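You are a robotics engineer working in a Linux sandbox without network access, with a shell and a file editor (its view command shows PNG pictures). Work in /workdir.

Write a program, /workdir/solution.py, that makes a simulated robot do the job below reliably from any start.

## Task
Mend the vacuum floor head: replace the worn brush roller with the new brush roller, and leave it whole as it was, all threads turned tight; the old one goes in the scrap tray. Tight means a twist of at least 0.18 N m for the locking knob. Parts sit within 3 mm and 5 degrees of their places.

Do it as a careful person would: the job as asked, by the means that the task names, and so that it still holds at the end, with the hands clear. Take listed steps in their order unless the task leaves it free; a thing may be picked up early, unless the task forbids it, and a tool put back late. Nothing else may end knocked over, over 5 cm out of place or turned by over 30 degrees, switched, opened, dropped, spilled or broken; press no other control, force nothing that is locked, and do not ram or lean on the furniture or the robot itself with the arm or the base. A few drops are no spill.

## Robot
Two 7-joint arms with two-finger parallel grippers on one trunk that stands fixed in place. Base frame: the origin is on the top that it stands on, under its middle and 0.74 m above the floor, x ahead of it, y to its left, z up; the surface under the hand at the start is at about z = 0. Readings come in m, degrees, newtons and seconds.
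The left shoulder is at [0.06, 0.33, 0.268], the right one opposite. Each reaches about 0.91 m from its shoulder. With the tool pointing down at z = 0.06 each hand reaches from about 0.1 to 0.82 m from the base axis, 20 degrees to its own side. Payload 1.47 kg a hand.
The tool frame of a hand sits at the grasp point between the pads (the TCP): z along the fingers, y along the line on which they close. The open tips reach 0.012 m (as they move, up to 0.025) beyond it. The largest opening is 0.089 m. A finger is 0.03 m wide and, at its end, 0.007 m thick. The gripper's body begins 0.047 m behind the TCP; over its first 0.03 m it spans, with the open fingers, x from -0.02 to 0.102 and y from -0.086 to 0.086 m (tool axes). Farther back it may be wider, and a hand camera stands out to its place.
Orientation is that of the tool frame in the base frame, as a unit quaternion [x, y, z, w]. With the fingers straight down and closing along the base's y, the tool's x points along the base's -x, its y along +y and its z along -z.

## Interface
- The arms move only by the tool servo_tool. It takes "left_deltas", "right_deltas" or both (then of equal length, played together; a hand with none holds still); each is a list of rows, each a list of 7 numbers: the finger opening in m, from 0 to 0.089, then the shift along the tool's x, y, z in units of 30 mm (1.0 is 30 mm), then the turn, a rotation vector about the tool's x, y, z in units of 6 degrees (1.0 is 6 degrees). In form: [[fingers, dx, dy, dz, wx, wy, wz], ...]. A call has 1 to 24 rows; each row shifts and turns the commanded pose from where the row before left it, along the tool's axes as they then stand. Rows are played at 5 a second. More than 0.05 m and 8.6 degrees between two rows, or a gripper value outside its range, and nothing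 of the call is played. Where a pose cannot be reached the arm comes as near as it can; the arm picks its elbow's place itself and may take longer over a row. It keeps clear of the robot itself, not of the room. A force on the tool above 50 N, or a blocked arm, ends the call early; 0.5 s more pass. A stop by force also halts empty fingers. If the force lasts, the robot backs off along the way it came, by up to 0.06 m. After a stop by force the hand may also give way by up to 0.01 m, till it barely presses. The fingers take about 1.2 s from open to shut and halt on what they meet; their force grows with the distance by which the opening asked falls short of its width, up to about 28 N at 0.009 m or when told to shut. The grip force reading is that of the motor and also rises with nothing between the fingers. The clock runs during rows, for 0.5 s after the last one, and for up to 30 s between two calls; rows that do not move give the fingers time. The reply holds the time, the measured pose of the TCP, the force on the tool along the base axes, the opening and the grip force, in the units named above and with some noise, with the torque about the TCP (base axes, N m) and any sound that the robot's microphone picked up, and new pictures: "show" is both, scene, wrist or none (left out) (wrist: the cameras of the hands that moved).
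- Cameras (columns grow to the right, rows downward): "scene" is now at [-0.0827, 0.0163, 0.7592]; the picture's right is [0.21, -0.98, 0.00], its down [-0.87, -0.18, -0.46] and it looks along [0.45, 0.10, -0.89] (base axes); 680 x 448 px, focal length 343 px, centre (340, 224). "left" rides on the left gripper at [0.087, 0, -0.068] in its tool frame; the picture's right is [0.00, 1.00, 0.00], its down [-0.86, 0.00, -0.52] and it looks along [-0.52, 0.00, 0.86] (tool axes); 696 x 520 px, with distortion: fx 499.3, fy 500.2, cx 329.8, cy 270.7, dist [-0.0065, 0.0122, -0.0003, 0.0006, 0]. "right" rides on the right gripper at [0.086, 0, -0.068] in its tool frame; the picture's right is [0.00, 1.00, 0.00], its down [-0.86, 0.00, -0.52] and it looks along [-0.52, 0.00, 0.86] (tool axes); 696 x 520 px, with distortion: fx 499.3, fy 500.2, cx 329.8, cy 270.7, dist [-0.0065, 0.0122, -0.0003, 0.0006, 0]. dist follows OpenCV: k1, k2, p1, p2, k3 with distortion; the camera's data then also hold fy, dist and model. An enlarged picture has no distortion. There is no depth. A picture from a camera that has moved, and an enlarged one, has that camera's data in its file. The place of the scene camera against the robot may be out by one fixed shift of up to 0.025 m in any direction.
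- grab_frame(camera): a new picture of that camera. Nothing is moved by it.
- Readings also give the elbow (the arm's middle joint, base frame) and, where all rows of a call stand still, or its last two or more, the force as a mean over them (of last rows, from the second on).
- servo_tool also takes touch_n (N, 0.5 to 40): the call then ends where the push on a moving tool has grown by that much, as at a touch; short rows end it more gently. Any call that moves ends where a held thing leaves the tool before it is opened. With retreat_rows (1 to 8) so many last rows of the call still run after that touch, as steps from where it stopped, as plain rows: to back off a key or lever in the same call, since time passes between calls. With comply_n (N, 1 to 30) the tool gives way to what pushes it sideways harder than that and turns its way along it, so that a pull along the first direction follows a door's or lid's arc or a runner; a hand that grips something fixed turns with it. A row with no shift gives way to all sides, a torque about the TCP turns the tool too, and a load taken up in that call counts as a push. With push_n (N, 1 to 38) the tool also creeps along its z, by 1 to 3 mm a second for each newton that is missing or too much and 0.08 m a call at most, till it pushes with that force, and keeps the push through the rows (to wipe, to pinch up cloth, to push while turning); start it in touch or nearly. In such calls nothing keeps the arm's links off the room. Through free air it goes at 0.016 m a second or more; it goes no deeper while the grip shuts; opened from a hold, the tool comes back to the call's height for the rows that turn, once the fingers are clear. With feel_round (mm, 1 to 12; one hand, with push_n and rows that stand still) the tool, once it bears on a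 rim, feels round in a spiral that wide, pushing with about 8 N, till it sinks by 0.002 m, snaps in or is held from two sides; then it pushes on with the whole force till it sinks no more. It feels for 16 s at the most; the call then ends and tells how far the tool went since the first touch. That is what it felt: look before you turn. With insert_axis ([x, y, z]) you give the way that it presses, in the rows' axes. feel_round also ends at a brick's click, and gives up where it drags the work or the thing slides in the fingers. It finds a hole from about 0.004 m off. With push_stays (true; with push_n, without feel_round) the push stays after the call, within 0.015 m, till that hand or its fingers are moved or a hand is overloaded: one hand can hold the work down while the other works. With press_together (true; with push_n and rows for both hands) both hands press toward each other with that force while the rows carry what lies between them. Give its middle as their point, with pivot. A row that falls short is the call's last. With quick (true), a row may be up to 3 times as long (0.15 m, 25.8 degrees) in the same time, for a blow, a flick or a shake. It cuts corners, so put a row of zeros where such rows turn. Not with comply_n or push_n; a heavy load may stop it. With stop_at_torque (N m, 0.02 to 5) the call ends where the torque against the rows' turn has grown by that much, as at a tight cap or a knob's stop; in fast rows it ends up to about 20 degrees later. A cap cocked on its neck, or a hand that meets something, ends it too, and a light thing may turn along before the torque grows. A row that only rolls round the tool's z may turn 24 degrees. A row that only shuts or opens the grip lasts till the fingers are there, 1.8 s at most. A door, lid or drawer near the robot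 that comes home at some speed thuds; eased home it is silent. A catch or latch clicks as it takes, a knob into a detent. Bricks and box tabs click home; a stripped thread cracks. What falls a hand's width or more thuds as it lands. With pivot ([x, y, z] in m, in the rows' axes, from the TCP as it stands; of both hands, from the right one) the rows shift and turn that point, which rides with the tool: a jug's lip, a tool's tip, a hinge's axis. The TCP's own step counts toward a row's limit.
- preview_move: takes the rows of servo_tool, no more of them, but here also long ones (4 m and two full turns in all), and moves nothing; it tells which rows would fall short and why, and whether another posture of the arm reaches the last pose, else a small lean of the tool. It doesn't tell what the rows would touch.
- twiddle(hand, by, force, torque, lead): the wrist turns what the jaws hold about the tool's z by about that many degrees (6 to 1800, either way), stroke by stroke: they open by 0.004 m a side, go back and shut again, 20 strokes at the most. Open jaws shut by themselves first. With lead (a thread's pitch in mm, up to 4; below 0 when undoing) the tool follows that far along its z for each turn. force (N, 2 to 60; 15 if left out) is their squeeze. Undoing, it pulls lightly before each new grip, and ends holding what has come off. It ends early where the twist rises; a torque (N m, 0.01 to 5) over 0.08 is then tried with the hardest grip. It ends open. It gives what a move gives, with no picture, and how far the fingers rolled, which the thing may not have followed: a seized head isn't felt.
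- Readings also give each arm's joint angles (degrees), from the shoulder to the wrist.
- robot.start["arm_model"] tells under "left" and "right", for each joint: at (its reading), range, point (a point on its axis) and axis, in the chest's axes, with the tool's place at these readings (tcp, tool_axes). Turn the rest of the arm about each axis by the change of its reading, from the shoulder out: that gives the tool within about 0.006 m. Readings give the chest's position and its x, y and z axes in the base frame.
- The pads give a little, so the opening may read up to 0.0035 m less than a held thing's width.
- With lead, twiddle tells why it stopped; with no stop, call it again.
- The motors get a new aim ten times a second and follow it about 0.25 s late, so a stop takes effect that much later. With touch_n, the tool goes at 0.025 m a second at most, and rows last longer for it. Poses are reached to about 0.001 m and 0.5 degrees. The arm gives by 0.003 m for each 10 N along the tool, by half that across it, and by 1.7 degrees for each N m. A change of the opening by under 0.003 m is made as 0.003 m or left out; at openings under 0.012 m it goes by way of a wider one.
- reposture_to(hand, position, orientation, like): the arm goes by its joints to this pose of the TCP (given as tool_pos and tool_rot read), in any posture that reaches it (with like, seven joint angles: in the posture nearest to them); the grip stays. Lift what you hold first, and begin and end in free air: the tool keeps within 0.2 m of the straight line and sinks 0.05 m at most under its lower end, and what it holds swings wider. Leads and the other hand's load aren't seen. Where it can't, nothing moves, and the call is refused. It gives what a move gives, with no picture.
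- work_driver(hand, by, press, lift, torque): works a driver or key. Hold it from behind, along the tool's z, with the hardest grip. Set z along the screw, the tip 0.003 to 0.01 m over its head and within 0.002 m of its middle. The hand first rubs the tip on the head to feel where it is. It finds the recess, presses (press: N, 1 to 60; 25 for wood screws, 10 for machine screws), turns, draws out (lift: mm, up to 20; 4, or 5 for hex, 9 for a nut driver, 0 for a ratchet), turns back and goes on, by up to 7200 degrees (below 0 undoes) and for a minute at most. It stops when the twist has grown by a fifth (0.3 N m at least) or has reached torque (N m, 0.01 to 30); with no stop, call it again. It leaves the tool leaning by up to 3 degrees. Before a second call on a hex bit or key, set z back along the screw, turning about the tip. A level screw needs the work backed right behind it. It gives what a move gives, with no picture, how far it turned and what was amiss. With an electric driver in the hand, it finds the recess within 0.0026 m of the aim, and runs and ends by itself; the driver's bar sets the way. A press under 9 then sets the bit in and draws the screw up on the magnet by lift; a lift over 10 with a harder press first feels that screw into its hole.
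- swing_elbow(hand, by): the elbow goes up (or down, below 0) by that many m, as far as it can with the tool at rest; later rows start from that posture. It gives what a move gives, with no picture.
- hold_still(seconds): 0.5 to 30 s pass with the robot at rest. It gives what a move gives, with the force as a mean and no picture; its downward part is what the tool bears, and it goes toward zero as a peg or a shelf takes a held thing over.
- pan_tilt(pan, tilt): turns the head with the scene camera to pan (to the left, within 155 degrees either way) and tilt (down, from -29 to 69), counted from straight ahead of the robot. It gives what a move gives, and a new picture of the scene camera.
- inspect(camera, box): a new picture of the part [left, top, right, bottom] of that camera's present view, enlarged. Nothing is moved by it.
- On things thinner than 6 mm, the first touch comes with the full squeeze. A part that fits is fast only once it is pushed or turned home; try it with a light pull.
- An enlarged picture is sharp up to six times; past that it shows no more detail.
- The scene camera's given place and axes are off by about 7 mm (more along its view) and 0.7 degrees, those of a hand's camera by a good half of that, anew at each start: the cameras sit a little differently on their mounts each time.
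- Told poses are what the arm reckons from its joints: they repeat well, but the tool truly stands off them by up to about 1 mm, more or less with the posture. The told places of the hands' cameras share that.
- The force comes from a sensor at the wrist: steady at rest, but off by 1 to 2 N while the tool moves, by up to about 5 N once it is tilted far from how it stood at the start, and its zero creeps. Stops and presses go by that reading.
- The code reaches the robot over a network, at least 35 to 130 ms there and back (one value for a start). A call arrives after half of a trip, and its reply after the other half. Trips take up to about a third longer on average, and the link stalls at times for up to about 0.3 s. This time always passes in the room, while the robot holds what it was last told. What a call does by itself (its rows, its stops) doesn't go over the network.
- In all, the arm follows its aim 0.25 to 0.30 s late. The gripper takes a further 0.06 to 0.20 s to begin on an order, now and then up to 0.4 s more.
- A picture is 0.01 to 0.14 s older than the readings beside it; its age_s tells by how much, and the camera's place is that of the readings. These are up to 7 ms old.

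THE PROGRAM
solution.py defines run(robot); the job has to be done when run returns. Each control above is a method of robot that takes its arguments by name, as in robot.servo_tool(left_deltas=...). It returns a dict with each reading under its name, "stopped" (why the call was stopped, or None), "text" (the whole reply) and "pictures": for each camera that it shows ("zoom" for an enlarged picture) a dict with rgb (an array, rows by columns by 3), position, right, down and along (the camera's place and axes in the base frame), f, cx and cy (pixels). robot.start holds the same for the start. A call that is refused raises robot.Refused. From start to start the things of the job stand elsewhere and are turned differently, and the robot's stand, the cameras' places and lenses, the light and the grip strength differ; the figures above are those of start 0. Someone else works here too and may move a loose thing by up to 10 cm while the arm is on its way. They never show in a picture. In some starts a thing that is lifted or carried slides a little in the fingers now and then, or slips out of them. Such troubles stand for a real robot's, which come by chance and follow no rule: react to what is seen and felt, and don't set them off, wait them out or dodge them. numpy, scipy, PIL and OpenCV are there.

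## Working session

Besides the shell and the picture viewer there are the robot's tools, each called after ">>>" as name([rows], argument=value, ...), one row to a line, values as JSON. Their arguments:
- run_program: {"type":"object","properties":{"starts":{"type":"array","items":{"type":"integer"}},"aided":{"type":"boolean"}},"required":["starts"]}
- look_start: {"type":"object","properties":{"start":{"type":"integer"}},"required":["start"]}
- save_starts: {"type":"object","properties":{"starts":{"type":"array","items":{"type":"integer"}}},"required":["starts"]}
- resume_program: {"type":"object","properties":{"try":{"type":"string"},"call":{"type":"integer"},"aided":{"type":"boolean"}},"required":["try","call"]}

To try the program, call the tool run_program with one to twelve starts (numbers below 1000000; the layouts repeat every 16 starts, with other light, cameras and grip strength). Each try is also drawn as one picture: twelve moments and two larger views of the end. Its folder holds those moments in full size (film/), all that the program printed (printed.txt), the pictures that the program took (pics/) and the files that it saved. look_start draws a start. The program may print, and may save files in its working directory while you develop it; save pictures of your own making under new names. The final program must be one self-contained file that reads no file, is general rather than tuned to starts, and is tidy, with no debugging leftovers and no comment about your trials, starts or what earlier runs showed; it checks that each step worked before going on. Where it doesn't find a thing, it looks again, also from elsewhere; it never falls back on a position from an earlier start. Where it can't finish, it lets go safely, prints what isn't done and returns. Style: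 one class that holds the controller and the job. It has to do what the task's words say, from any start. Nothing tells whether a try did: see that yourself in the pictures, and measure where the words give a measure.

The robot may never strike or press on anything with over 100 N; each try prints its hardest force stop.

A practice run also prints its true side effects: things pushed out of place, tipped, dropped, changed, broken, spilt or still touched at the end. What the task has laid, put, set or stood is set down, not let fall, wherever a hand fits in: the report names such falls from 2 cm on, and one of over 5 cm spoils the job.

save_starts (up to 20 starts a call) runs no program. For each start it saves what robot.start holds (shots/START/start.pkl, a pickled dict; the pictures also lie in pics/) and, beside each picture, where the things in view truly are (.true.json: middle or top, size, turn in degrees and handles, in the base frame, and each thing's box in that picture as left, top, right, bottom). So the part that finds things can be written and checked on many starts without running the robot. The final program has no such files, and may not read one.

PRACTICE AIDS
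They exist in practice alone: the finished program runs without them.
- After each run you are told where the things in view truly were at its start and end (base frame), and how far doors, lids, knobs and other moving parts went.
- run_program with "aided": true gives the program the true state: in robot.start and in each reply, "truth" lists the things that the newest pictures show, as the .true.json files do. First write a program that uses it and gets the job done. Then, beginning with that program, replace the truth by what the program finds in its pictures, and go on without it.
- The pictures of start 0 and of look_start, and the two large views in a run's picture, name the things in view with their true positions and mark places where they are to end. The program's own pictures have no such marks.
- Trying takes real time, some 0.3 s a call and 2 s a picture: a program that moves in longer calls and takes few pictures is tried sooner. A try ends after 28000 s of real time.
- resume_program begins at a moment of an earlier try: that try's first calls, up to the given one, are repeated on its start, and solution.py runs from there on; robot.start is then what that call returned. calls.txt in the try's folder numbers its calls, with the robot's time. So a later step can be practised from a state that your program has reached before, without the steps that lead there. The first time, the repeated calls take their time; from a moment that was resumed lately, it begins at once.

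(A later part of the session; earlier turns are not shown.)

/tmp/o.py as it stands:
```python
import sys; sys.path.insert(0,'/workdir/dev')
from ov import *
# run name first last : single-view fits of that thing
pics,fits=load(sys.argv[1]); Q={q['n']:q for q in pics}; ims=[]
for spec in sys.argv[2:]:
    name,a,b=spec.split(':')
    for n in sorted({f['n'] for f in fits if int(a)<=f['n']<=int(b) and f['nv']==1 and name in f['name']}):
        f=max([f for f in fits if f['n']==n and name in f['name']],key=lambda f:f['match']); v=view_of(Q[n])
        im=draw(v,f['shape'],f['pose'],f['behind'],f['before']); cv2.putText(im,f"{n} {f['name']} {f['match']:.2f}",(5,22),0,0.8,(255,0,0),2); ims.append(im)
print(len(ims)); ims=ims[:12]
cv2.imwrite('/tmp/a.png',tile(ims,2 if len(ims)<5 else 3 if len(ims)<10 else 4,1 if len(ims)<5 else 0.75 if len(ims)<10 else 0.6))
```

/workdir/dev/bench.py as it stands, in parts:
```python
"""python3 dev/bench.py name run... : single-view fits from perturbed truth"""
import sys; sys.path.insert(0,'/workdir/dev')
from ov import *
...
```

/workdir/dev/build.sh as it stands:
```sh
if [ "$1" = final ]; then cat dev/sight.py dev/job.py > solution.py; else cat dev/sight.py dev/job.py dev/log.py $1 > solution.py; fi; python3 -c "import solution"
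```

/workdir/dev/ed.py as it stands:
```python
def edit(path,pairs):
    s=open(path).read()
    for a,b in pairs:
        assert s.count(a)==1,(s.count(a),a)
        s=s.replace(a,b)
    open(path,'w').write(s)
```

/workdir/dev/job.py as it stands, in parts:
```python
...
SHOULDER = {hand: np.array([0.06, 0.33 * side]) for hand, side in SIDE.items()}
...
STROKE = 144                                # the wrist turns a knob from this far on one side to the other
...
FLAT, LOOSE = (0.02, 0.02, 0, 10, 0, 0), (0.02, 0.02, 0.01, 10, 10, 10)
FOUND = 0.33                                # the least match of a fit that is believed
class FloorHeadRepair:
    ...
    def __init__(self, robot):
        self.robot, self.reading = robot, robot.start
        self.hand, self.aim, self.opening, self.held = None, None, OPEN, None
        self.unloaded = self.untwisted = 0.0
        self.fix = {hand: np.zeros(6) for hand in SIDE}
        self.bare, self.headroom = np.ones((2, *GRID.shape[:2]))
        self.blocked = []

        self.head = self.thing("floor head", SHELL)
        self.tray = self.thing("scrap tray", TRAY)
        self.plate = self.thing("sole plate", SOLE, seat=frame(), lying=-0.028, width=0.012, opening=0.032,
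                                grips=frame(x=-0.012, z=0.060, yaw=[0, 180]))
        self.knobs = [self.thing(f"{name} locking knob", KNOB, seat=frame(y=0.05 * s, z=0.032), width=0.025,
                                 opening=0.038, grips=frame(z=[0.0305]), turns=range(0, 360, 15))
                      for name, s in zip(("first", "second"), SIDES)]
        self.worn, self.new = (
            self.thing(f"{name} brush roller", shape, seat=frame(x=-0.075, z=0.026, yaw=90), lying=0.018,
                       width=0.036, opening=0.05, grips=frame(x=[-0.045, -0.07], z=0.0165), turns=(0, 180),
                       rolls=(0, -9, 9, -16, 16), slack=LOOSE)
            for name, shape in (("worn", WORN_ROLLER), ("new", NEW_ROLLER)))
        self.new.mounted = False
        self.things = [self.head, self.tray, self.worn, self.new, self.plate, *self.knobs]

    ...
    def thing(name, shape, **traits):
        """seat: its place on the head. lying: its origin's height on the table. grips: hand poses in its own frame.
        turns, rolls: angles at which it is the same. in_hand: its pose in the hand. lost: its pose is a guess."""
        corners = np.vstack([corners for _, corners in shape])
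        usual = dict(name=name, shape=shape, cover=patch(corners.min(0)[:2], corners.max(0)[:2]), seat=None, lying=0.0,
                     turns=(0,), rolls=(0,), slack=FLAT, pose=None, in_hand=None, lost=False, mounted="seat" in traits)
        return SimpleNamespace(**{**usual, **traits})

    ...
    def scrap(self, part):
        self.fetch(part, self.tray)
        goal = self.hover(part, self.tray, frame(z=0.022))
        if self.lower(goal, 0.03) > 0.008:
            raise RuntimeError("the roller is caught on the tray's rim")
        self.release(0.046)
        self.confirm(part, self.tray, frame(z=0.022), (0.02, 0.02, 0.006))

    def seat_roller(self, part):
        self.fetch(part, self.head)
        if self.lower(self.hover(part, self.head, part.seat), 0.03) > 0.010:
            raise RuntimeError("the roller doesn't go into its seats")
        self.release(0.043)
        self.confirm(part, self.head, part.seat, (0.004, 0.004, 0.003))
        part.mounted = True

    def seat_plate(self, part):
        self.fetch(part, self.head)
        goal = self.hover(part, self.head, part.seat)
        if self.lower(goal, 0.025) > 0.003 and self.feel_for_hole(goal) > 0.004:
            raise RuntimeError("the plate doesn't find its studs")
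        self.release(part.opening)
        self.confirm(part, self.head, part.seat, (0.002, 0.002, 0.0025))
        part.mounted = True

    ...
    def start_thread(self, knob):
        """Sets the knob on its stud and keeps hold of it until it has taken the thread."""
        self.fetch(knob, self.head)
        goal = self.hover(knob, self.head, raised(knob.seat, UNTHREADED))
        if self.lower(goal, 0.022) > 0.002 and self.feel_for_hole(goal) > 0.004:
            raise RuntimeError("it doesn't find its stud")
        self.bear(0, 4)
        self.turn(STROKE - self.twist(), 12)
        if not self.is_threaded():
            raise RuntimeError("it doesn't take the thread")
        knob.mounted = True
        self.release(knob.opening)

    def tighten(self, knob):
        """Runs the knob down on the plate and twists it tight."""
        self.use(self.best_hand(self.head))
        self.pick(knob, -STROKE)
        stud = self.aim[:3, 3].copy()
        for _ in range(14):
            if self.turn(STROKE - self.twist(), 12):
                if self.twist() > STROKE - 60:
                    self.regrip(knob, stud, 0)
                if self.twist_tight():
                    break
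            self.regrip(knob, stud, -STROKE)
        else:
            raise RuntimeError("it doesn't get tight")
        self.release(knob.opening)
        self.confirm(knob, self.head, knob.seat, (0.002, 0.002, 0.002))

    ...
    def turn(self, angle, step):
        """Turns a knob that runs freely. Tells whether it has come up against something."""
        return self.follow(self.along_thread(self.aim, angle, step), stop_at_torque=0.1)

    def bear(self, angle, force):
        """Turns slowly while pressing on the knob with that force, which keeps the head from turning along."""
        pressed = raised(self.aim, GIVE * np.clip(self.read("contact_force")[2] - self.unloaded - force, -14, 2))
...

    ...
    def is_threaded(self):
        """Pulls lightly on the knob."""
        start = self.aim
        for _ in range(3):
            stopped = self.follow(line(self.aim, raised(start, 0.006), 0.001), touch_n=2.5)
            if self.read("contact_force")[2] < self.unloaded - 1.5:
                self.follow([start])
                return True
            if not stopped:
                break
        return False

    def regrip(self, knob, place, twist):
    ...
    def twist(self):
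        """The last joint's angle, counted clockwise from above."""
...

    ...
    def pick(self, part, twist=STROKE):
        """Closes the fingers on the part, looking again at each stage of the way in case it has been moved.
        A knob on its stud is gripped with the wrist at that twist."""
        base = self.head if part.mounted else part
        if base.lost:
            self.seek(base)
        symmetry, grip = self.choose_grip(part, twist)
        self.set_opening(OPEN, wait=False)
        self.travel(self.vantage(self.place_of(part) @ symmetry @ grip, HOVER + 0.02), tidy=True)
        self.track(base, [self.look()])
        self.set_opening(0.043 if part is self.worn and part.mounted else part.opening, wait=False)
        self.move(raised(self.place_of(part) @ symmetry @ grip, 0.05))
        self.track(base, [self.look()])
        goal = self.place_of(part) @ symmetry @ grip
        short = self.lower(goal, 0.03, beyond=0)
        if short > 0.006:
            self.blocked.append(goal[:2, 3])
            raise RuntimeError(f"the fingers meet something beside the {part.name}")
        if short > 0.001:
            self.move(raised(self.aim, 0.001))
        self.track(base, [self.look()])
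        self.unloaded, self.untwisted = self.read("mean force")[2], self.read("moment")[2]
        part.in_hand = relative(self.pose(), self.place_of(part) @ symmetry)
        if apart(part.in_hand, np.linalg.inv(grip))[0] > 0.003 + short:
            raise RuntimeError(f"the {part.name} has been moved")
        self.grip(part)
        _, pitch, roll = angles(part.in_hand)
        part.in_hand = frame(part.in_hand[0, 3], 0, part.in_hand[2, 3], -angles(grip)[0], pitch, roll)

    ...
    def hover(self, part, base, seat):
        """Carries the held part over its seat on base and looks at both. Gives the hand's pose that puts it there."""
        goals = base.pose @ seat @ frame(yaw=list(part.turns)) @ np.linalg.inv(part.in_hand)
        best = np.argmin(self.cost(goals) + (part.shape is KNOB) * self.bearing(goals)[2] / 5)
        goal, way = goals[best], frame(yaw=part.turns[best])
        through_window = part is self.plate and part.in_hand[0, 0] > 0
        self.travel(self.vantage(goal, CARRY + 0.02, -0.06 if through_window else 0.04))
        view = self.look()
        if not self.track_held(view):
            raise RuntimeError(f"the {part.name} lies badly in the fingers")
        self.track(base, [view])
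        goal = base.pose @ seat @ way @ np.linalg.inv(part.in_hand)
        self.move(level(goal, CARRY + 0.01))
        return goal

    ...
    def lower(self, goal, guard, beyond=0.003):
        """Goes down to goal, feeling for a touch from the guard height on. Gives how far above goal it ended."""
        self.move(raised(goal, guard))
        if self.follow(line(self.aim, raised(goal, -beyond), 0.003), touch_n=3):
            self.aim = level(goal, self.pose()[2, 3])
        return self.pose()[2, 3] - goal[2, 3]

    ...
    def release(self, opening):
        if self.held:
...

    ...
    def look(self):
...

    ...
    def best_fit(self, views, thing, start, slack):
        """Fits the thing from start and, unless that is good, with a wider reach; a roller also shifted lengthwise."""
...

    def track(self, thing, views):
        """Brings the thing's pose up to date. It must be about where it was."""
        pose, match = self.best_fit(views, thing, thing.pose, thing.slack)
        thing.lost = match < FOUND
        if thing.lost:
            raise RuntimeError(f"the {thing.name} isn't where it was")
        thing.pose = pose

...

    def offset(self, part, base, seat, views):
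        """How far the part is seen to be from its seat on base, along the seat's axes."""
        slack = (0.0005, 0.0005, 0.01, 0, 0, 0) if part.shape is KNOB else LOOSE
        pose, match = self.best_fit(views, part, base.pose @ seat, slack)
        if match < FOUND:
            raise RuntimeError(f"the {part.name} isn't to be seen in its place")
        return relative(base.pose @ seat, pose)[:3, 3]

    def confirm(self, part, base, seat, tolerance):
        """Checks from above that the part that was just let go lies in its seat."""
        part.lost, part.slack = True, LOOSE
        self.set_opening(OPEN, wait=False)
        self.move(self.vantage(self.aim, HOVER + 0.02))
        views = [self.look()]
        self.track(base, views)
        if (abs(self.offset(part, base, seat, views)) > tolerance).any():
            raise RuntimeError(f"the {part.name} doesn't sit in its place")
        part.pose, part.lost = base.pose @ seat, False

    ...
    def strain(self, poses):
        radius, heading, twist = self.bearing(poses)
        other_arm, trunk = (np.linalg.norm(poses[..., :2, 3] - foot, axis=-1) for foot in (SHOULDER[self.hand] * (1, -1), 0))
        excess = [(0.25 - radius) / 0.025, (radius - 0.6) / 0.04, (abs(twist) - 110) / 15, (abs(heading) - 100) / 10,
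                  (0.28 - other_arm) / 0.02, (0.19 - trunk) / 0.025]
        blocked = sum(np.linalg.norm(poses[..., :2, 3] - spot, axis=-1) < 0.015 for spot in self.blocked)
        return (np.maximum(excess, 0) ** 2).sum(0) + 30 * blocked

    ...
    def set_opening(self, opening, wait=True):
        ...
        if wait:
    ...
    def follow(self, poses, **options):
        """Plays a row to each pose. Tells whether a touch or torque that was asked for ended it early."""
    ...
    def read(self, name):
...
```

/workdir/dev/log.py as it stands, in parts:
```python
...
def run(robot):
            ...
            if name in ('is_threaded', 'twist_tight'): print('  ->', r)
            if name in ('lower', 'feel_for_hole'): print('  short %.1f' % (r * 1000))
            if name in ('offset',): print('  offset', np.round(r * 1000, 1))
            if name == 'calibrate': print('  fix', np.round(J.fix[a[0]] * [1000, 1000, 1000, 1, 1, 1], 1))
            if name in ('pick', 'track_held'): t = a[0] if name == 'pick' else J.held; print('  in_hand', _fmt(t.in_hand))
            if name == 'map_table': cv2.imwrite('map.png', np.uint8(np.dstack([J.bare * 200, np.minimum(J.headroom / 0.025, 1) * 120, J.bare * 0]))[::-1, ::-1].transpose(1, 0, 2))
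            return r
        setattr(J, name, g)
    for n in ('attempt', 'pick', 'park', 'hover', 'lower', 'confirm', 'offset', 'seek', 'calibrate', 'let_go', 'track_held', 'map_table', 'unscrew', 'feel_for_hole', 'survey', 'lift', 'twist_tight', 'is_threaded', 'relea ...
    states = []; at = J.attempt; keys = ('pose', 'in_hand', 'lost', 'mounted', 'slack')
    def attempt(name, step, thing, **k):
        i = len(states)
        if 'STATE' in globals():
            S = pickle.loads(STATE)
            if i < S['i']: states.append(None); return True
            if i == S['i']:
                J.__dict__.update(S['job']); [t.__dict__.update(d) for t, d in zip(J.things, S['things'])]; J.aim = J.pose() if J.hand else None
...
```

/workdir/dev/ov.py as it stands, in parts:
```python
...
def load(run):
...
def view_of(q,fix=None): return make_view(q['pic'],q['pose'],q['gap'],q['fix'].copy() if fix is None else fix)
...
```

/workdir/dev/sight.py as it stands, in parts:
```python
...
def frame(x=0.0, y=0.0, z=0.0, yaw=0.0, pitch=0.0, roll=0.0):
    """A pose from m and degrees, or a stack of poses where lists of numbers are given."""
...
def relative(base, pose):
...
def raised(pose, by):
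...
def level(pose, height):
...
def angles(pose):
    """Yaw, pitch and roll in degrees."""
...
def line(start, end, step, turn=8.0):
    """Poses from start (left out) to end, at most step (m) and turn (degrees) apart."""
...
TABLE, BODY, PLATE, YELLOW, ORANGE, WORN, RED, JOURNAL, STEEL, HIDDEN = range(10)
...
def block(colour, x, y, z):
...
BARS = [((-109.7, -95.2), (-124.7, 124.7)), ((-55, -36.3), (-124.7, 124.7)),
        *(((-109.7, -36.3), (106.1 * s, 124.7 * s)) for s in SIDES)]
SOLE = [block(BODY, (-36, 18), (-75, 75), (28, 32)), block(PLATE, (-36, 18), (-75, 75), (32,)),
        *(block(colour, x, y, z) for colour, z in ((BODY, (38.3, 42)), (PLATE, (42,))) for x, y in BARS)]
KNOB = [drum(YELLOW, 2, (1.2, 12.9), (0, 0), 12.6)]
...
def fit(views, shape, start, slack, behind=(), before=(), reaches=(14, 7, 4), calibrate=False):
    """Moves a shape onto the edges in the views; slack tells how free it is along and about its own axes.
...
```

```bash
cd /workdir && python3 - <<'EOF'
import sys; sys.path.insert(0,'/workdir/dev')
from ed import edit
edit('dev/job.py',[
("width=0.036, opening=0.05,","width=0.036, opening=0.044,"),
('''        self.track(base, [self.look()])
        self.set_opening(0.043 if part is self.worn and part.mounted else part.opening, wait=False)
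''','''        self.track(base, self.look(), FLAT)
        self.set_opening(part.opening, wait=False)
'''),
('''@ grip, 0.05))
        self.track(base, [self.look()])
''','''@ grip, 0.05))
        self.track(base, self.look(), base.slack)
'''),
('''        self.track(base, [self.look()])
        self.unloaded,''','''        self.track(base, self.look(), base.slack)
        self.unloaded,'''),
("        self.track(base, [view])\n","        self.track(base, view, FLAT)\n"),
("    def track(self, thing, views):","    def track(self, thing, view, slack):"),
("self.best_fit(views, thing, thing.pose, thing.slack)","self.best_fit([view], thing, thing.pose, slack)"),
('''    def offset(self, part, base, seat, views):
        """How far the part is seen to be from its seat on base, along the seat's axes."""
        slack = (0.0005, 0.0005, 0.01, 0, 0, 0) if part.shape is KNOB else LOOSE
        pose, match = self.best_fit(views, part, base.pose @ seat, slack)
        if match < FOUND:
            raise RuntimeError(f"the {part.name} isn't to be seen in its place")
        return relative(base.pose @ seat, pose)[:3, 3]

    def confirm(self, part, base, seat, tolerance):
        """Checks from above that the part that was just let go lies in its seat."""
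''','''    def confirm(self, part, base, seat, tolerance):
        """Checks from above that the part that was just let go lies in its seat, along the axes with a tolerance."""
'''),
('''        views = [self.look()]
        self.track(base, views)
        if (abs(self.offset(part, base, seat, views)) > tolerance).any():
            raise RuntimeError(f"the {part.name} doesn't sit in its place")
''','''        view = self.look()
        self.track(base, view, FLAT)
        pose, match = self.best_fit([view], part, base.pose @ seat, (*tolerance, 5, 0, 0))
        if match < FOUND or (abs(relative(base.pose @ seat, pose)[:3, 3]) > np.add(tolerance, 1e-6)).any():
            raise RuntimeError(f"the {part.name} doesn't sit in its place")
'''),
("(0.02, 0.02, 0.006))","(0.025, 0.025, 0))"),
("        self.release(0.046)\n","        self.release(part.opening)\n"),
("        self.release(0.043)\n","        self.release(part.opening)\n"),
("(0.004, 0.004, 0.003))","(0.004, 0.004, 0.005))"),
("self.confirm(knob, self.head, knob.seat, (0.002, 0.002, 0.002))","self.confirm(knob, self.head, knob.seat, (0, 0, 0.002))"),
('''        if self.follow(line(self.aim, raised(goal, -beyond), 0.003), touch_n=3):
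            self.aim = level(goal, self.pose()[2, 3])
''','''        self.follow(line(self.aim, raised(goal, -beyond), 0.003), touch_n=3)
'''),
('''        other_arm, trunk = (np.linalg.norm(poses[..., :2, 3] - foot, axis=-1) for foot in (SHOULDER[self.hand] * (1, -1), 0))
''','''        tcp, camera = poses[..., :2, 3], poses[..., :2, 3] - 0.087 * poses[..., :2, 0]
        other_arm, trunk = (np.minimum(np.linalg.norm(tcp - foot, axis=-1), np.linalg.norm(camera - foot, axis=-1) + 0.05)
                            for foot in (SHOULDER[self.hand] * (1, -1), 0))
'''),
("sum(np.linalg.norm(poses[..., :2, 3] - spot, axis=-1) < 0.015","sum(np.linalg.norm(tcp - spot, axis=-1) < 0.015"),
])
edit('dev/log.py',[("'confirm', 'offset', ","'confirm', ")])
EOF
sh dev/build.sh
```

```text
(no output)
```

>>> run_program(starts=[0,14,10,8,12], aided=true)

```text
start 0: the program ran to its end; ended at 394 s after 218 calls; force stops 0; side effects: none; picture: runs/025_start0/film.png
truly, at the start (base frame, m): vacuum floor head middle [0.306, 0.059, 0.024], turned -137.0 degrees; new brush roller middle [0.344, 0.428, 0.018], turned -146.0 degrees; sole plate middle [0.284, 0.083, 0.037], turned -137.0 degrees; locking knob middle [0.352, 0.084, 0.039], turned -137.0 degrees; locking knob middle [0.278, 0.016, 0.039], turned -137.0 degrees; worn brush roller middle [0.264, 0.105, 0.026], turned -137.0 degrees; scrap tray top [0.4, -0.26, 0.004], turned -90.0 degrees; brush rest middle [0.412, 0.333, 0.013], turned -84.0 degrees; scrap tray middle [0.4, -0.26, 0.015], turned -90.0 degrees; motor filters box middle [0.43, 0.64, 0.07], turned -78.0 degrees; leaflet middle [0.655, 0.117, 0.133], turned -90.0 degrees; wheel wax tin lid middle [0.41, -0.42, 0.027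], turned -90.0 degrees; wheel wax tin middle [0.41, -0.42, 0.013], turned -90.0 degrees
truly, at the end (base frame, m): vacuum floor head middle [0.31, 0.057, 0.024], turned -135.0 degrees; new brush roller middle [0.344, 0.428, 0.018], turned -146.0 degrees; sole plate middle [0.287, 0.081, 0.037], turned -135.0 degrees; locking knob middle [0.354, 0.084, 0.039], turned -135.0 degrees; locking knob middle [0.284, 0.013, 0.045], turned 61.0 degrees; worn brush roller middle [0.266, 0.102, 0.026], turned -135.0 degrees; scrap tray top [0.4, -0.26, 0.004], turned -90.0 degrees; motor filters box middle [0.43, 0.64, 0.07], turned -78.0 degrees; wheel wax tin lid middle [0.41, -0.42, 0.027], turned -90.0 degrees; wheel wax tin middle [0.41, -0.42, 0.013], turned -90.0 degrees; brush rest middle [0.412, 0.333, 0.013], turned -84.0 degrees
While trying to take off the first locking knob: the first locking knob is caught
While trying to take off the first locking knob: the first locking knob is caught
Not done: take off the first locking knob; take off the second locking knob; take off the sole plate; put the worn roller in the scrap tray; lay the n

start 14: the program ran to its end; ended at 389 s after 219 calls; force stops 0; side effects: none; picture: runs/025_start14/film.png
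truly, at the start (base frame, m): vacuum floor head middle [0.257, 0.061, 0.024], turned -115.0 degrees; new brush roller middle [0.137, 0.444, 0.018], turned -9.0 degrees; sole plate middle [0.227, 0.075, 0.037], turned -115.0 degrees; locking knob middle [0.289, 0.101, 0.039], turned -115.0 degrees; locking knob middle [0.248, 0.01, 0.039], turned -115.0 degrees; worn brush roller middle [0.2, 0.087, 0.026], turned -115.0 degrees; scrap tray top [0.3, -0.26, 0.004], turned -90.0 degrees; leaflet middle [0.519, 0.176, 0.133], turned -90.0 degrees; brush rest middle [0.29, 0.335, 0.013], turned -90.0 degrees; scrap tray middle [0.3, -0.26, 0.015], turned -90.0 degrees; motor filters box middle [0.33, 0.64, 0.07], turned -78.0 degrees
truly, at the end (base frame, m): vacuum floor head middle [0.263, 0.06, 0.024], turned -113.0 degrees; sole plate middle [0.232, 0.073, 0.037], turned -113.0 degrees; locking knob middle [0.294, 0.101, 0.039], turned -113.0 degrees; locking knob middle [0.255, 0.009, 0.045], turned 100.0 degrees; worn brush roller middle [0.205, 0.084, 0.026], turned -113.0 degrees; scrap tray top [0.3, -0.26, 0.004], turned -90.0 degrees; motor filters box middle [0.33, 0.64, 0.07], turned -78.0 degrees; wheel wax tin lid middle [0.31, -0.42, 0.027], turned -90.0 degrees; wheel wax tin middle [0.31, -0.42, 0.013], turned -90.0 degrees; brush rest middle [0.29, 0.335, 0.013], turned -90.0 degrees
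While trying to take off the first locking knob: the first locking knob is caught
While trying to take off the first locking knob: the first locking knob is caught
Not done: take off the first locking knob; take off the second locking knob; take off the sole plate; put the worn roller in the scrap tray; lay the n

start 10: the program ran to its end; ended at 1129 s after 629 calls; force stops 0; side effects: none; picture: runs/025_start10/film.png
truly, at the start (base frame, m): vacuum floor head middle [0.193, 0.066, 0.024], turned -86.0 degrees; new brush roller middle [0.355, 0.421, 0.018], turned 173.0 degrees; sole plate middle [0.16, 0.063, 0.037], turned -86.0 degrees; locking knob middle [0.202, 0.117, 0.039], turned -86.0 degrees; locking knob middle [0.209, 0.017, 0.039], turned -86.0 degrees; worn brush roller middle [0.13, 0.061, 0.026], turned -86.0 degrees; scrap tray top [0.35, -0.31, 0.004], turned -90.0 degrees; leaflet middle [0.484, -0.032, 0.133], turned -89.0 degrees; brush rest middle [0.34, 0.285, 0.013], turned -90.0 degrees; motor filters box middle [0.38, 0.59, 0.07], turned -78.0 degrees; scrap tray middle [0.35, -0.31, 0.015], turned -90.0 degrees
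truly, at the end (base frame, m): vacuum floor head middle [0.218, 0.063, 0.024], turned -66.0 degrees; new brush roller middle [0.161, 0.037, 0.026], turned 114.0 degrees; sole plate middle [0.25, -0.178, 0.009], turned -2.0 degrees; locking knob middle [0.25, -0.484, 0.007], turned 12.0 degrees; locking knob middle [0.349, 0.172, 0.007], turned -90.0 degrees; worn brush roller middle [0.348, -0.306, 0.022], turned 1.0 degrees; scrap tray top [0.35, -0.31, 0.004], turned -90.0 degrees; motor filters box middle [0.38, 0.59, 0.07], turned -78.0 degrees; wheel wax tin lid middle [0.36, -0.47, 0.027], turned -90.0 degrees; wheel wax tin middle [0.36, -0.47, 0.013], turned -90.0 degrees; scrap tray middle [0.35, -0.31, 0.015], turned -90.0 degrees
While trying to put the sole plate back: the floor head is not to be seen
While trying to put the sole plate back: the floor head is not to be seen
Not done: put the sole plate back; set the first locking knob on its stud; turn the first locking knob tight; set the second locking knob on its stud;

start 8: the program ran to its end; ended at 334 s after 197 calls; force stops 0; side effects: none; picture: runs/025_start8/film.png
truly, at the start (base frame, m): vacuum floor head middle [0.313, -0.375, 0.024], turned -55.0 degrees; new brush roller middle [0.241, 0.099, 0.022], turned 84.0 degrees; sole plate middle [0.285, -0.394, 0.037], turned -55.0 degrees; locking knob middle [0.294, -0.327, 0.039], turned -55.0 degrees; locking knob middle [0.352, -0.409, 0.039], turned -55.0 degrees; worn brush roller middle [0.261, -0.411, 0.026], turned -55.0 degrees; scrap tray top [0.35, -0.61, 0.004], turned -90.0 degrees; brush rest middle [0.275, 0.002, 0.013], turned -60.0 degrees; motor filters box middle [0.38, 0.29, 0.07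], turned -78.0 degrees; leaflet middle [0.585, -0.307, 0.133], turned -91.0 degrees; wheel wax tin lid middle [0.36, -0.77, 0.027], turned -90.0 degrees; wheel wax tin middle [0.36, -0.77, 0.013], turned -90.0 degrees
truly, at the end (base frame, m): vacuum floor head middle [0.308, -0.368, 0.024], turned -52.0 degrees; new brush roller middle [0.241, 0.099, 0.022], turned 84.0 degrees; sole plate middle [0.281, -0.388, 0.037], turned -52.0 degrees; locking knob middle [0.287, -0.32, 0.039], turned -52.0 degrees; locking knob middle [0.348, -0.4, 0.045], turned 170.0 degrees; worn brush roller middle [0.258, -0.406, 0.026], turned -52.0 degrees; scrap tray top [0.35, -0.61, 0.004], turned -90.0 degrees; motor filters box middle [0.38, 0.29, 0.07], turned -78.0 degrees; leaflet middle [0.585, -0.307, 0.133], turned -91.0 degrees; scrap tray middle [0.35, -0.61, 0.015], turned -90.0 degrees
While trying to take off the first locking knob: the first locking knob is caught
While trying to take off the first locking knob: the first locking knob is caught
Not done: take off the first locking knob; take off the second locking knob; take off the sole plate; put the worn roller in the scrap tray; lay the n

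start 12: the program ran to its end; ended at 390 s after 219 calls; force stops 0; side effects: none; picture: runs/025_start12/film.png
truly, at the start (base frame, m): vacuum floor head middle [0.248, 0.191, 0.024], turned -99.0 degrees; new brush roller middle [0.416, 0.541, 0.021], turned -167.0 degrees; sole plate middle [0.215, 0.196, 0.037], turned -99.0 degrees; locking knob middle [0.268, 0.238, 0.039], turned -99.0 degrees; locking knob middle [0.252, 0.139, 0.039], turned -99.0 degrees; worn brush roller middle [0.185, 0.201, 0.026], turned -99.0 degrees; scrap tray top [0.43, 0.115, 0.004], turned 180.0 degrees; scrap tray middle [0.43, 0.115, 0.015], turned 180.0 degrees; brush rest middle [0.358, 0.456, 0.013], turned -104.0 degrees; leaflet middle [0.627, 0.239, 0.133], turned -83.0 degrees; motor filters box middle [0.43, 0.74, 0.07], turned -78.0 degrees; wheel wax tin lid middle [0.41, -0.32, 0.027], turned -90.0 degrees; wheel wax tin middle [0.41, -0.32, 0.013], turned -90.0 degrees
truly, at the end (base frame, m): vacuum floor head middle [0.245, 0.19, 0.024], turned -99.0 degrees; new brush roller middle [0.416, 0.541, 0.021], turned -167.0 degrees; sole plate middle [0.212, 0.195, 0.037], turned -99.0 degrees; locking knob middle [0.265, 0.237, 0.039], turned -99.0 degrees; locking knob middle [0.249, 0.138, 0.045], turned 157.0 degrees; worn brush roller middle [0.183, 0.2, 0.026], turned -99.0 degrees; scrap tray top [0.43, 0.115, 0.004], turned 180.0 degrees; brush rest middle [0.358, 0.456, 0.013], turned -104.0 degrees; wheel wax tin lid middle [0.41, -0.32, 0.027], turned -90.0 degrees; wheel wax tin middle [0.41, -0.32, 0.013], turned -90.0 degrees; motor filters box middle [0.43, 0.74, 0.07], turned -78.0 degrees
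While trying to take off the first locking knob: the first locking knob is caught
While trying to take off the first locking knob: the first locking knob is caught
Not done: take off the first locking knob; take off the second locking knob; take off the sole plate; put the worn roller in the scrap tray; lay the n
```

```bash
cd /workdir; python3 dev/sum.py 025_start12 | cut -c1-200 | sed -n 5,8p;  python3 dev/sum.py 025_start12 108 125 | cut -c1-150; python3 dev/sum.py 025_start10 | cut -c1-330 | sed -n '5,22p'
```

```text
#55 t102.5 take off the 1K: pick@55 he.88 he.87 s-0.1 he.81 unscr@65 F 
   #76 !! take off the 1K: the 1K is caught
      pick@78 he.87 he.86 s-0.6 he.76 unscr@88 F 
   #99 !! take off the 1K: the 1K is caught
#108 r n1 (250.9 139 92.2|104 0 0) e0.5/0.2 F[-0.1 -0.1 0.3] Mz0 g0.0375 J3,7 2.7,144.7
#109 r n10 {touch_n: 3} (250.4 138.9 62.5|104 -0.1 0.1) e0.2/0.2 F[-0.3 0.0 0.1] Mz0.01 g0.0375 J3,7 2.6,145
short 0.0
#110 r n2 L (250.5 138.9 62.5|104 -0.1 0.1) e0.1/0.2 F[-0.4 -0.1 0.0] Mz0.01 g0.0375 J3,7 2.6,145
fit head v1 m0.68 (258.9 188.1 0.0|-9.2 0 0) moved 0.7 err [ 0.5 1.1 -0. ]
fit head v1 m0.68 (258.9 188.1 0.0|-9.2 0 0) moved 0.7 err [ 0.5 1.1 -0. ]
#111 r n1 (250.4 138.9 62.5|104 -0.1 0.1) e0.2/0.2 F[-0.4 0.1 0.3] Mz0 g0.0259 J3,7 2.6,145
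in_hand (-0.3 0 -30.5|0 0.1 -0.1)
> unscrew 1K
#112 r n6 (250.7 139.8 62.6|124.2 -0.1 0.1) e4.8/0.1 F[-3.1 -4.1 10.5] Mz03 g0.0259 J3,7 6.1,125.8
#113 r n6 (250.9 140.1 62.6|143.7 -0.3 0.2) e5.9/0.5 F[-3.6 -4.5 12.0] Mz02 g0.0259 J3,7 9.5,107.4
#114 r n6 (250.9 140.1 62.6|163.9 0.2 -0.1) e6.6/0.3 F[-2.7 -4.5 13.7] Mz02 g0.0259 J3,7 12.7,89.3
#115 r n2 (250.7 139 62.6|163.9 0 -0.1) e0.2/0.2 F[-0.4 1.7 0.3] Mz0.01 g0.0259 J3,7 12.8,89.1
#116 r n4 {stop_at_torque: 0.1} (250.7 138.6 62.6|-172 0 -0.1) e0.3/0.2 F[-0.4 0.0 0.7] Mz0 g0.0259 J3,7 16.8,66.6
#117 r n9 {stop_at_torque: 0.1} (250.5 139.4 63.1|38.6 -0.2 -0.2) e0.5/0.3 F[-1.1 1.5 0.6] Mz02 g0.0257 J3,7 53.8,-125
> is_threaded
#118 r n6 {touch_n: 2.5} (250.5 138.4 63.3|38.8 -0.1 -0.3) e6.0/0.3 F[-0.6 -1.3 0.2] Mz0 g0.0257 J3,7 53.9,-125.1 STOP3 the force on the tool changed 
#119 r n6 {touch_n: 2.5} (250.4 138.4 63.3|38.8 -0.1 -0.3) e6.0/0.3 F[-0.5 -0.9 0.1] Mz0 g0.0257 J3,7 53.9,-125.1 STOP3 the force on the tool changed 
#120 r n6 {touch_n: 2.5} (251 138.2 63.3|38.8 -0.1 -0.1) e6.0/0.2 F[0.1 -0.5 0.2] Mz0.03 g0.0257 J3,7 54.0,-125.4 STOP3 the force on the tool changed 
-> False
> lift 1K
#121 r n5 {touch_n: 4.5} (250.8 138.6 63.3|38.8 -0.2 0.3) e25.0/0.5 F[-0.2 -1.0 0.1] Mz0.01 g0.0257 J3,7 54.1,-125.4 STOP2 the force on the tool chang
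#122 r n1 {touch_n: 8} (250.9 138.8 63.3|38.8 0.3 0.2) e0.6/0.5 F[-0.4 -1.9 0.5] Mz0 g0.0257 J3,7 54.1,-125.7
!! take off the 1K: the 1K is caught
> let_go
#123 r n1 (251 139.3 63.1|38.8 0.3 -0.2) e1.1/0.4 F[-0.3 0.0 0.1] Mz0.01 g0.0356 J3,7 53.9,-125.5
#124 r n6 (250.5 138.5 170.9|38.8 0.2 -0.3) e1.3/0.1 F[-0.4 0.1 -0.1] Mz0 g0.0356 J3,7 65.9,-133.6
> pick 1K
#125 r n24 (256.5 41.3 183.7|-157.9 0.2 -0.1) e1.1/0.1 F[-0.4 0.0 0.1] Mz0 g0.0888 J3,7 73.9,16.5
#55 t101.8 take off the 1K: pick@55 he.74 he.75 s0.2 he.90 unscr@65 T T F 
   #91 !! take off the 1K: the 1K is caught
      pick@93 he.76 he.74 s-0.5 he.78 unscr@103 F 
   #114 !! take off the 1K: the 1K is caught
      pick@116 he.77 he.72 s-0.4 he.75 unscr@126 F 
   #137 !! take off the 1K: the 1K is caught
      pick@139 he.76 he.75 s-0.4 he.73 unscr@149 F 
   #160 !! take off the 1K: the 1K is caught
      pick@162 he.76 he.74 s-0.2 he.59 he.72 unscr@172 F 
   #183 !! take off the 1K: the 1K is caught
      pick@185 he.77 he.75 s-0.5 he.73 unscr@195 F park@204 1K.00 1K.84 s2.3
#210 t365.6 take off the 2K: pick@210 he.70 he.61 he.61 s-0.2 he.52 he.51 unscr@220 T T F 
   #247 !! take off the 2K: the 2K is caught
      pick@249 he.10 he.83 he.68 he.69 s-0.7 he.62 he.62 unscr@259 F 
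   #270 !! take off the 2K: the 2K is caught
      pick@272 he.77 he.70 he.70 s-0.2 he.64 he.63 unscr@282 F 
   #293 !! take off the 2K: the 2K is caught
      pick@295 he.76 he.58 he.58 s-0.3 he.64 he.64 unscr@305 F 
```

```bash
cd /workdir && python3 dev/sum.py 025_start10 | cut -c1-420 | sed -n '27,46p'
```

```text
#368 t646.0 take off the plate: pick@368 he.82 he.76 s0.4 he.50 he.52 park@380 pl.42[2 2 -0] pl.42[2 2 -0] s0.5
#386 t681.8 R put the worn roller in the: pick@386 he.77 he.73 s1.7 he.71 hover@399 wo.88 tr.78 s0.2 confi@406 tr.84 wo.56 wo.68[-3 -0 0] wo.67[-3 -0 0] wo.40[18 -0 0] wo.06 wo.47[36 -0 0] wo.07 wo.47[36 0 0]
#408 t720.1 R lay the new roller in its : pick@410 ne.62[-4 -1 -2] ne.95[-1 -1 -2] ne.98 s-0.3 ne.00 hover@421 ne.00 he.79 s2.1 confi@428 he.80 ne.79[-2 2 -2]
#430 t756.8 put the plate back: pick@432 pl.54 pl.52 pl.74 s-0.2 pl.82 hover@443 pl.53 pl.54 he.32 he.32 
   #445 !! put the plate back: the head isnt where it was
      park@445 pl.41 pl.41 s0.6 seek@453 he.02 he.17 he.00 he.00 he.09 he.07 surve@457 
   #480 !! put the plate back: the head is not to be seen
      seek@482 he.02 he.13 he.00 he.00 he.09 he.08 surve@486 
   #509 !! put the plate back: the head is not to be seen
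      seek@511 he.02 he.16 he.00 he.00 he.09 he.09 surve@515 
   #538 !! put the plate back: the head is not to be seen
      seek@540 he.00 he.07 he.00 he.00 he.11 he.08 surve@544 
   #567 !! put the plate back: the head is not to be seen
      seek@569 he.10 he.17 he.00 he.00 he.08 he.08 surve@573 
   #596 !! put the plate back: the head is not to be seen
      seek@598 he.03 he.08 he.00 he.00 he.08 he.08 surve@602 
   #625 !! put the plate back: the head is not to be seen
     
#627 t1123.3 the hands clear: 
   #629 Not done: put the plate back; set the 1K on its stud; turn the 1K tight; set the 2K on its stud; turn the 2K tight
```

```bash
cd /workdir && python3 - <<'EOF'
import sys; sys.path.insert(0,'/workdir/dev')
from ed import edit
edit('dev/job.py',[
('''        for _ in range(3):
            stopped = self.follow(line(self.aim, raised(start, 0.006), 0.001), touch_n=2.5)
            if self.read("contact_force")[2] < self.unloaded - 1.5:
                self.follow([start])
                return True
            if not stopped:
                break
        return False
''','''        stopped = self.follow(line(start, raised(start, 0.005), 0.001), touch_n=2.5)
        if stopped or self.read("contact_force")[2] < self.unloaded - 1.5:
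            self.follow([start])
            return True
        return False
'''),
('''        self.turn(STROKE - self.twist(), 12)
        if not self.is_threaded():''','''        self.turn(STROKE - self.twist(), 12)
        self.bear(0, 0)
        if not self.is_threaded():'''),
])
EOF
grep -n "fit floor head" runs/025_start10/log.txt | awk '{print $1,$6,$7,$8,$9,$10}' | sed -n '2,200p' | awk 'NR%3==0' | head -24 | tr '\n' ';'; python3 /tmp/o.py 025_start10 head:372:382 plate:380:386 head:421:428 plate:432:450 head:444:446
```

```text
31: m0.00 (492.0 -800.0 0.0|-84.0 0.0;68: m0.88 (204.9 66.7 0.0|4.7 0.0;98: m0.75 (205.5 67.0 0.0|4.8 0.0;153: m0.74 (206.3 66.5 0.0|6.2 0.0;189: m0.72 (207.4 66.7 0.0|6.7 0.0;225: m0.75 (208.3 66.6 0.0|7.0 0.0;261: m0.74 (209.4 66.6 0.0|7.4 0.0;295: m0.77 (210.3 66.1 0.0|7.5 0.0;340: m0.70 (211.3 65.6 0.0|7.8 0.0;350: m0.52 (211.2 65.8 0.0|7.6 0.0;399: m0.83 (225.7 69.5 0.0|24.4 0.0;409: m0.62 (225.7 69.3 0.0|24.4 0.0;440: m0.70 (226.9 69.5 0.0|24.4 0.0;448: m0.63 (227.0 69.2 0.0|24.4 0.0;479: m0.58 (227.7 69.5 0.0|24.5 0.0;513: m0.72 (229.3 69.3 0.0|24.6 0.0;523: m0.67 (229.2 68.6 0.0|24.6 0.0;552: m0.69 (229.4 68.9 0.0|24.4 0.0;562: m0.68 (229.2 68.4 0.0|24.5 0.0;604: m0.76 (229.8 68.1 0.0|24.1 0.0;637: m0.77 (230.0 67.8 0.0|24.1 0.0;709: m0.79 (229.0 68.3 0.0|24.1 0.0;754: m0.32 (229.9 68.0 0.0|24.2 0.0;780: m0.00 (276.0 -144.0 0.0|42.0 0.0;11
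```

View /tmp/a.png

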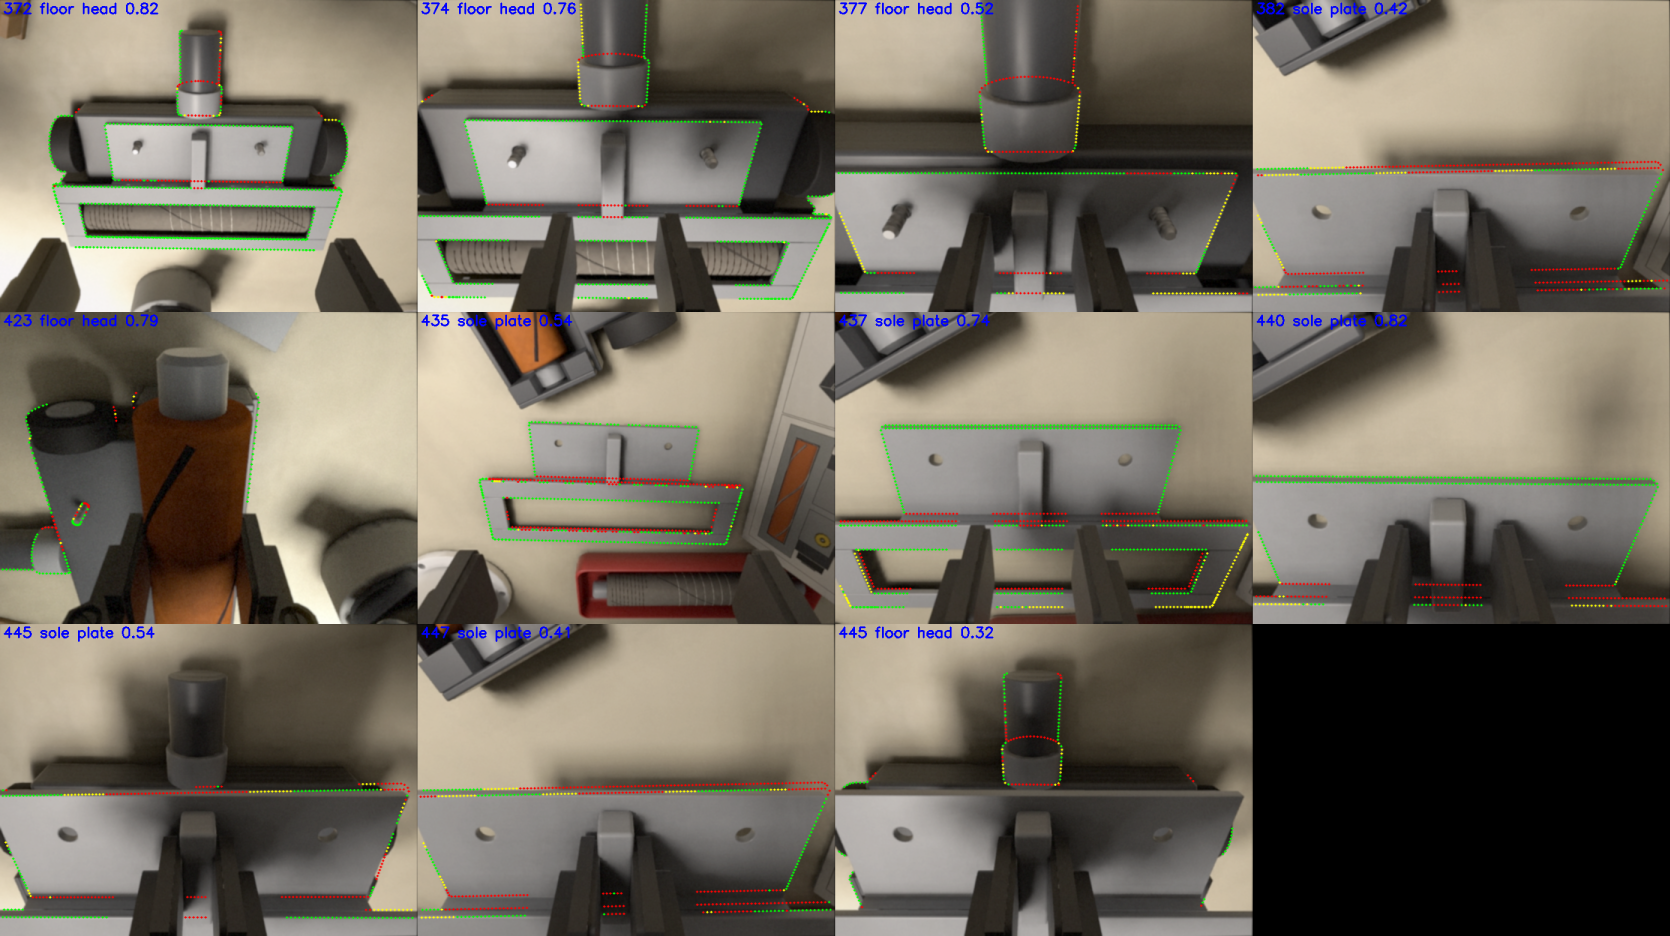

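```bash
cd /workdir && cat > /tmp/k.py <<'EOF'
import sys; sys.path.insert(0,'/workdir/dev')
from ov import *
import ov
parts=[((-36,18),(-75,75),(28,32)),*((x,y,(38.3,42)) for x,y in BARS)]
tops=[block(PLATE,x,y,z[1:]) for x,y,z in parts]
M=dict(dark=SOLE,full=[block(PLATE,*p) for p in parts],tops=tops,hid=[block(HIDDEN,*p) for p in parts]+tops)
for name,S in M.items():
    out=[]
    for run in ('025_start10','024_start10','024_start14','024_start0','022_start0'):
        pics,fits=load(run); Q={q['n']:q for q in pics}
        for n in sorted({f['n'] for f in fits if f['nv']==1 and 'plate' in f['name']}):
            q=Q[n]; f=[f for f in fits if f['n']==n and 'plate' in f['name']][0]; held=q['gap']<0.02
            st=f['start']; p,m=fit([view_of(q)],S,st@frame(0.001,0,0),(0.01,0.001,0.01,0,5,0) if held else (.02,.02,0,10,0,0),f['behind'],f['before'])
            d=relative(st,p); out.append(f"{run[-2:]}:{n}{'H' if held else ''} {m:.2f}[{d[0,3]*1000+0.03*np.radians(angles(d)[1])*1000:.1f} {d[1,3]*1000:.1f} {d[2,3]*1000:.1f} p{angles(d)[1]:.1f}]")
    print(name,' '.join(out))
EOF
python3 /tmp/k.py
```

```text
dark 10:382H 0.31[1.0 -1.2 0.6 p1.8] 10:435 0.55[-2.0 -1.0 0.0 p0.0] 10:437 0.74[0.3 0.2 0.0 p0.0] 10:440 0.82[0.2 0.4 0.0 p0.0] 10:445H 0.69[2.2 -0.8 0.3 p2.9] 10:447H 0.41[-0.9 -0.3 -0.3 p-0.7] 10:258H 0.29[0.2 -1.1 -0.2 p1.9] 14:242H 0.87[-1.2 0.9 -0.1 p-0.3] t0:242H 0.84[0.1 0.8 -0.1 p-3.8] t0:229H 0.77[0.0 0.8 -0.1 p0.3]
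full 10:382H 0.73[-1.0 -1.1 0.8 p-0.1] 10:435 0.70[-3.1 -0.9 0.0 p0.0] 10:437 0.62[-1.0 0.2 0.0 p0.0] 10:440 0.71[-2.3 0.4 0.0 p0.0] 10:445H 0.71[1.4 -0.1 1.1 p-3.0] 10:447H 0.39[-1.8 0.1 0.4 p-3.2] 10:258H 0.73[-1.8 -1.0 0.1 p0.2] 14:242H 0.92[-1.4 1.0 0.0 p0.1] t0:242H 0.97[-0.0 0.8 -0.0 p-3.3] t0:229H 0.98[0.0 0.8 -0.0 p0.5]
tops 10:382H 0.69[1.5 -1.1 0.7 p0.1] 10:435 0.73[-2.0 -1.0 0.0 p0.0] 10:437 0.75[0.4 0.3 0.0 p0.0] 10:440 0.76[0.3 0.4 0.0 p0.0] 10:445H 0.76[3.1 -0.4 0.6 p-0.0] 10:447H 0.37[1.4 -0.2 0.4 p-3.6] 10:258H 0.73[0.7 -1.0 0.0 p0.3] 14:242H 0.99[-1.2 0.9 -0.2 p-0.6] t0:242H 0.58[0.4 0.3 -0.6 p-5.8] t0:229H 0.35[0.9 -0.2 -1.5 p-2.5]
hid 10:382H 0.27[-1.0 -1.1 0.8 p-0.4] 10:435 0.49[-2.2 -1.0 0.0 p0.0] 10:437 0.56[0.2 0.2 0.0 p0.0] 10:440 0.71[0.1 0.4 0.0 p0.0] 10:445H 0.46[3.0 -0.4 0.7 p-0.3] 10:447H 0.23[-0.3 0.0 0.5 p-3.4] 10:258H 0.23[-1.8 -1.0 0.1 p0.0] 14:242H 0.82[-1.3 1.0 -0.1 p-0.1] t0:242H 0.93[0.0 0.8 -0.0 p-3.3] t0:229H 0.93[0.0 0.8 -0.0 p0.4]
```

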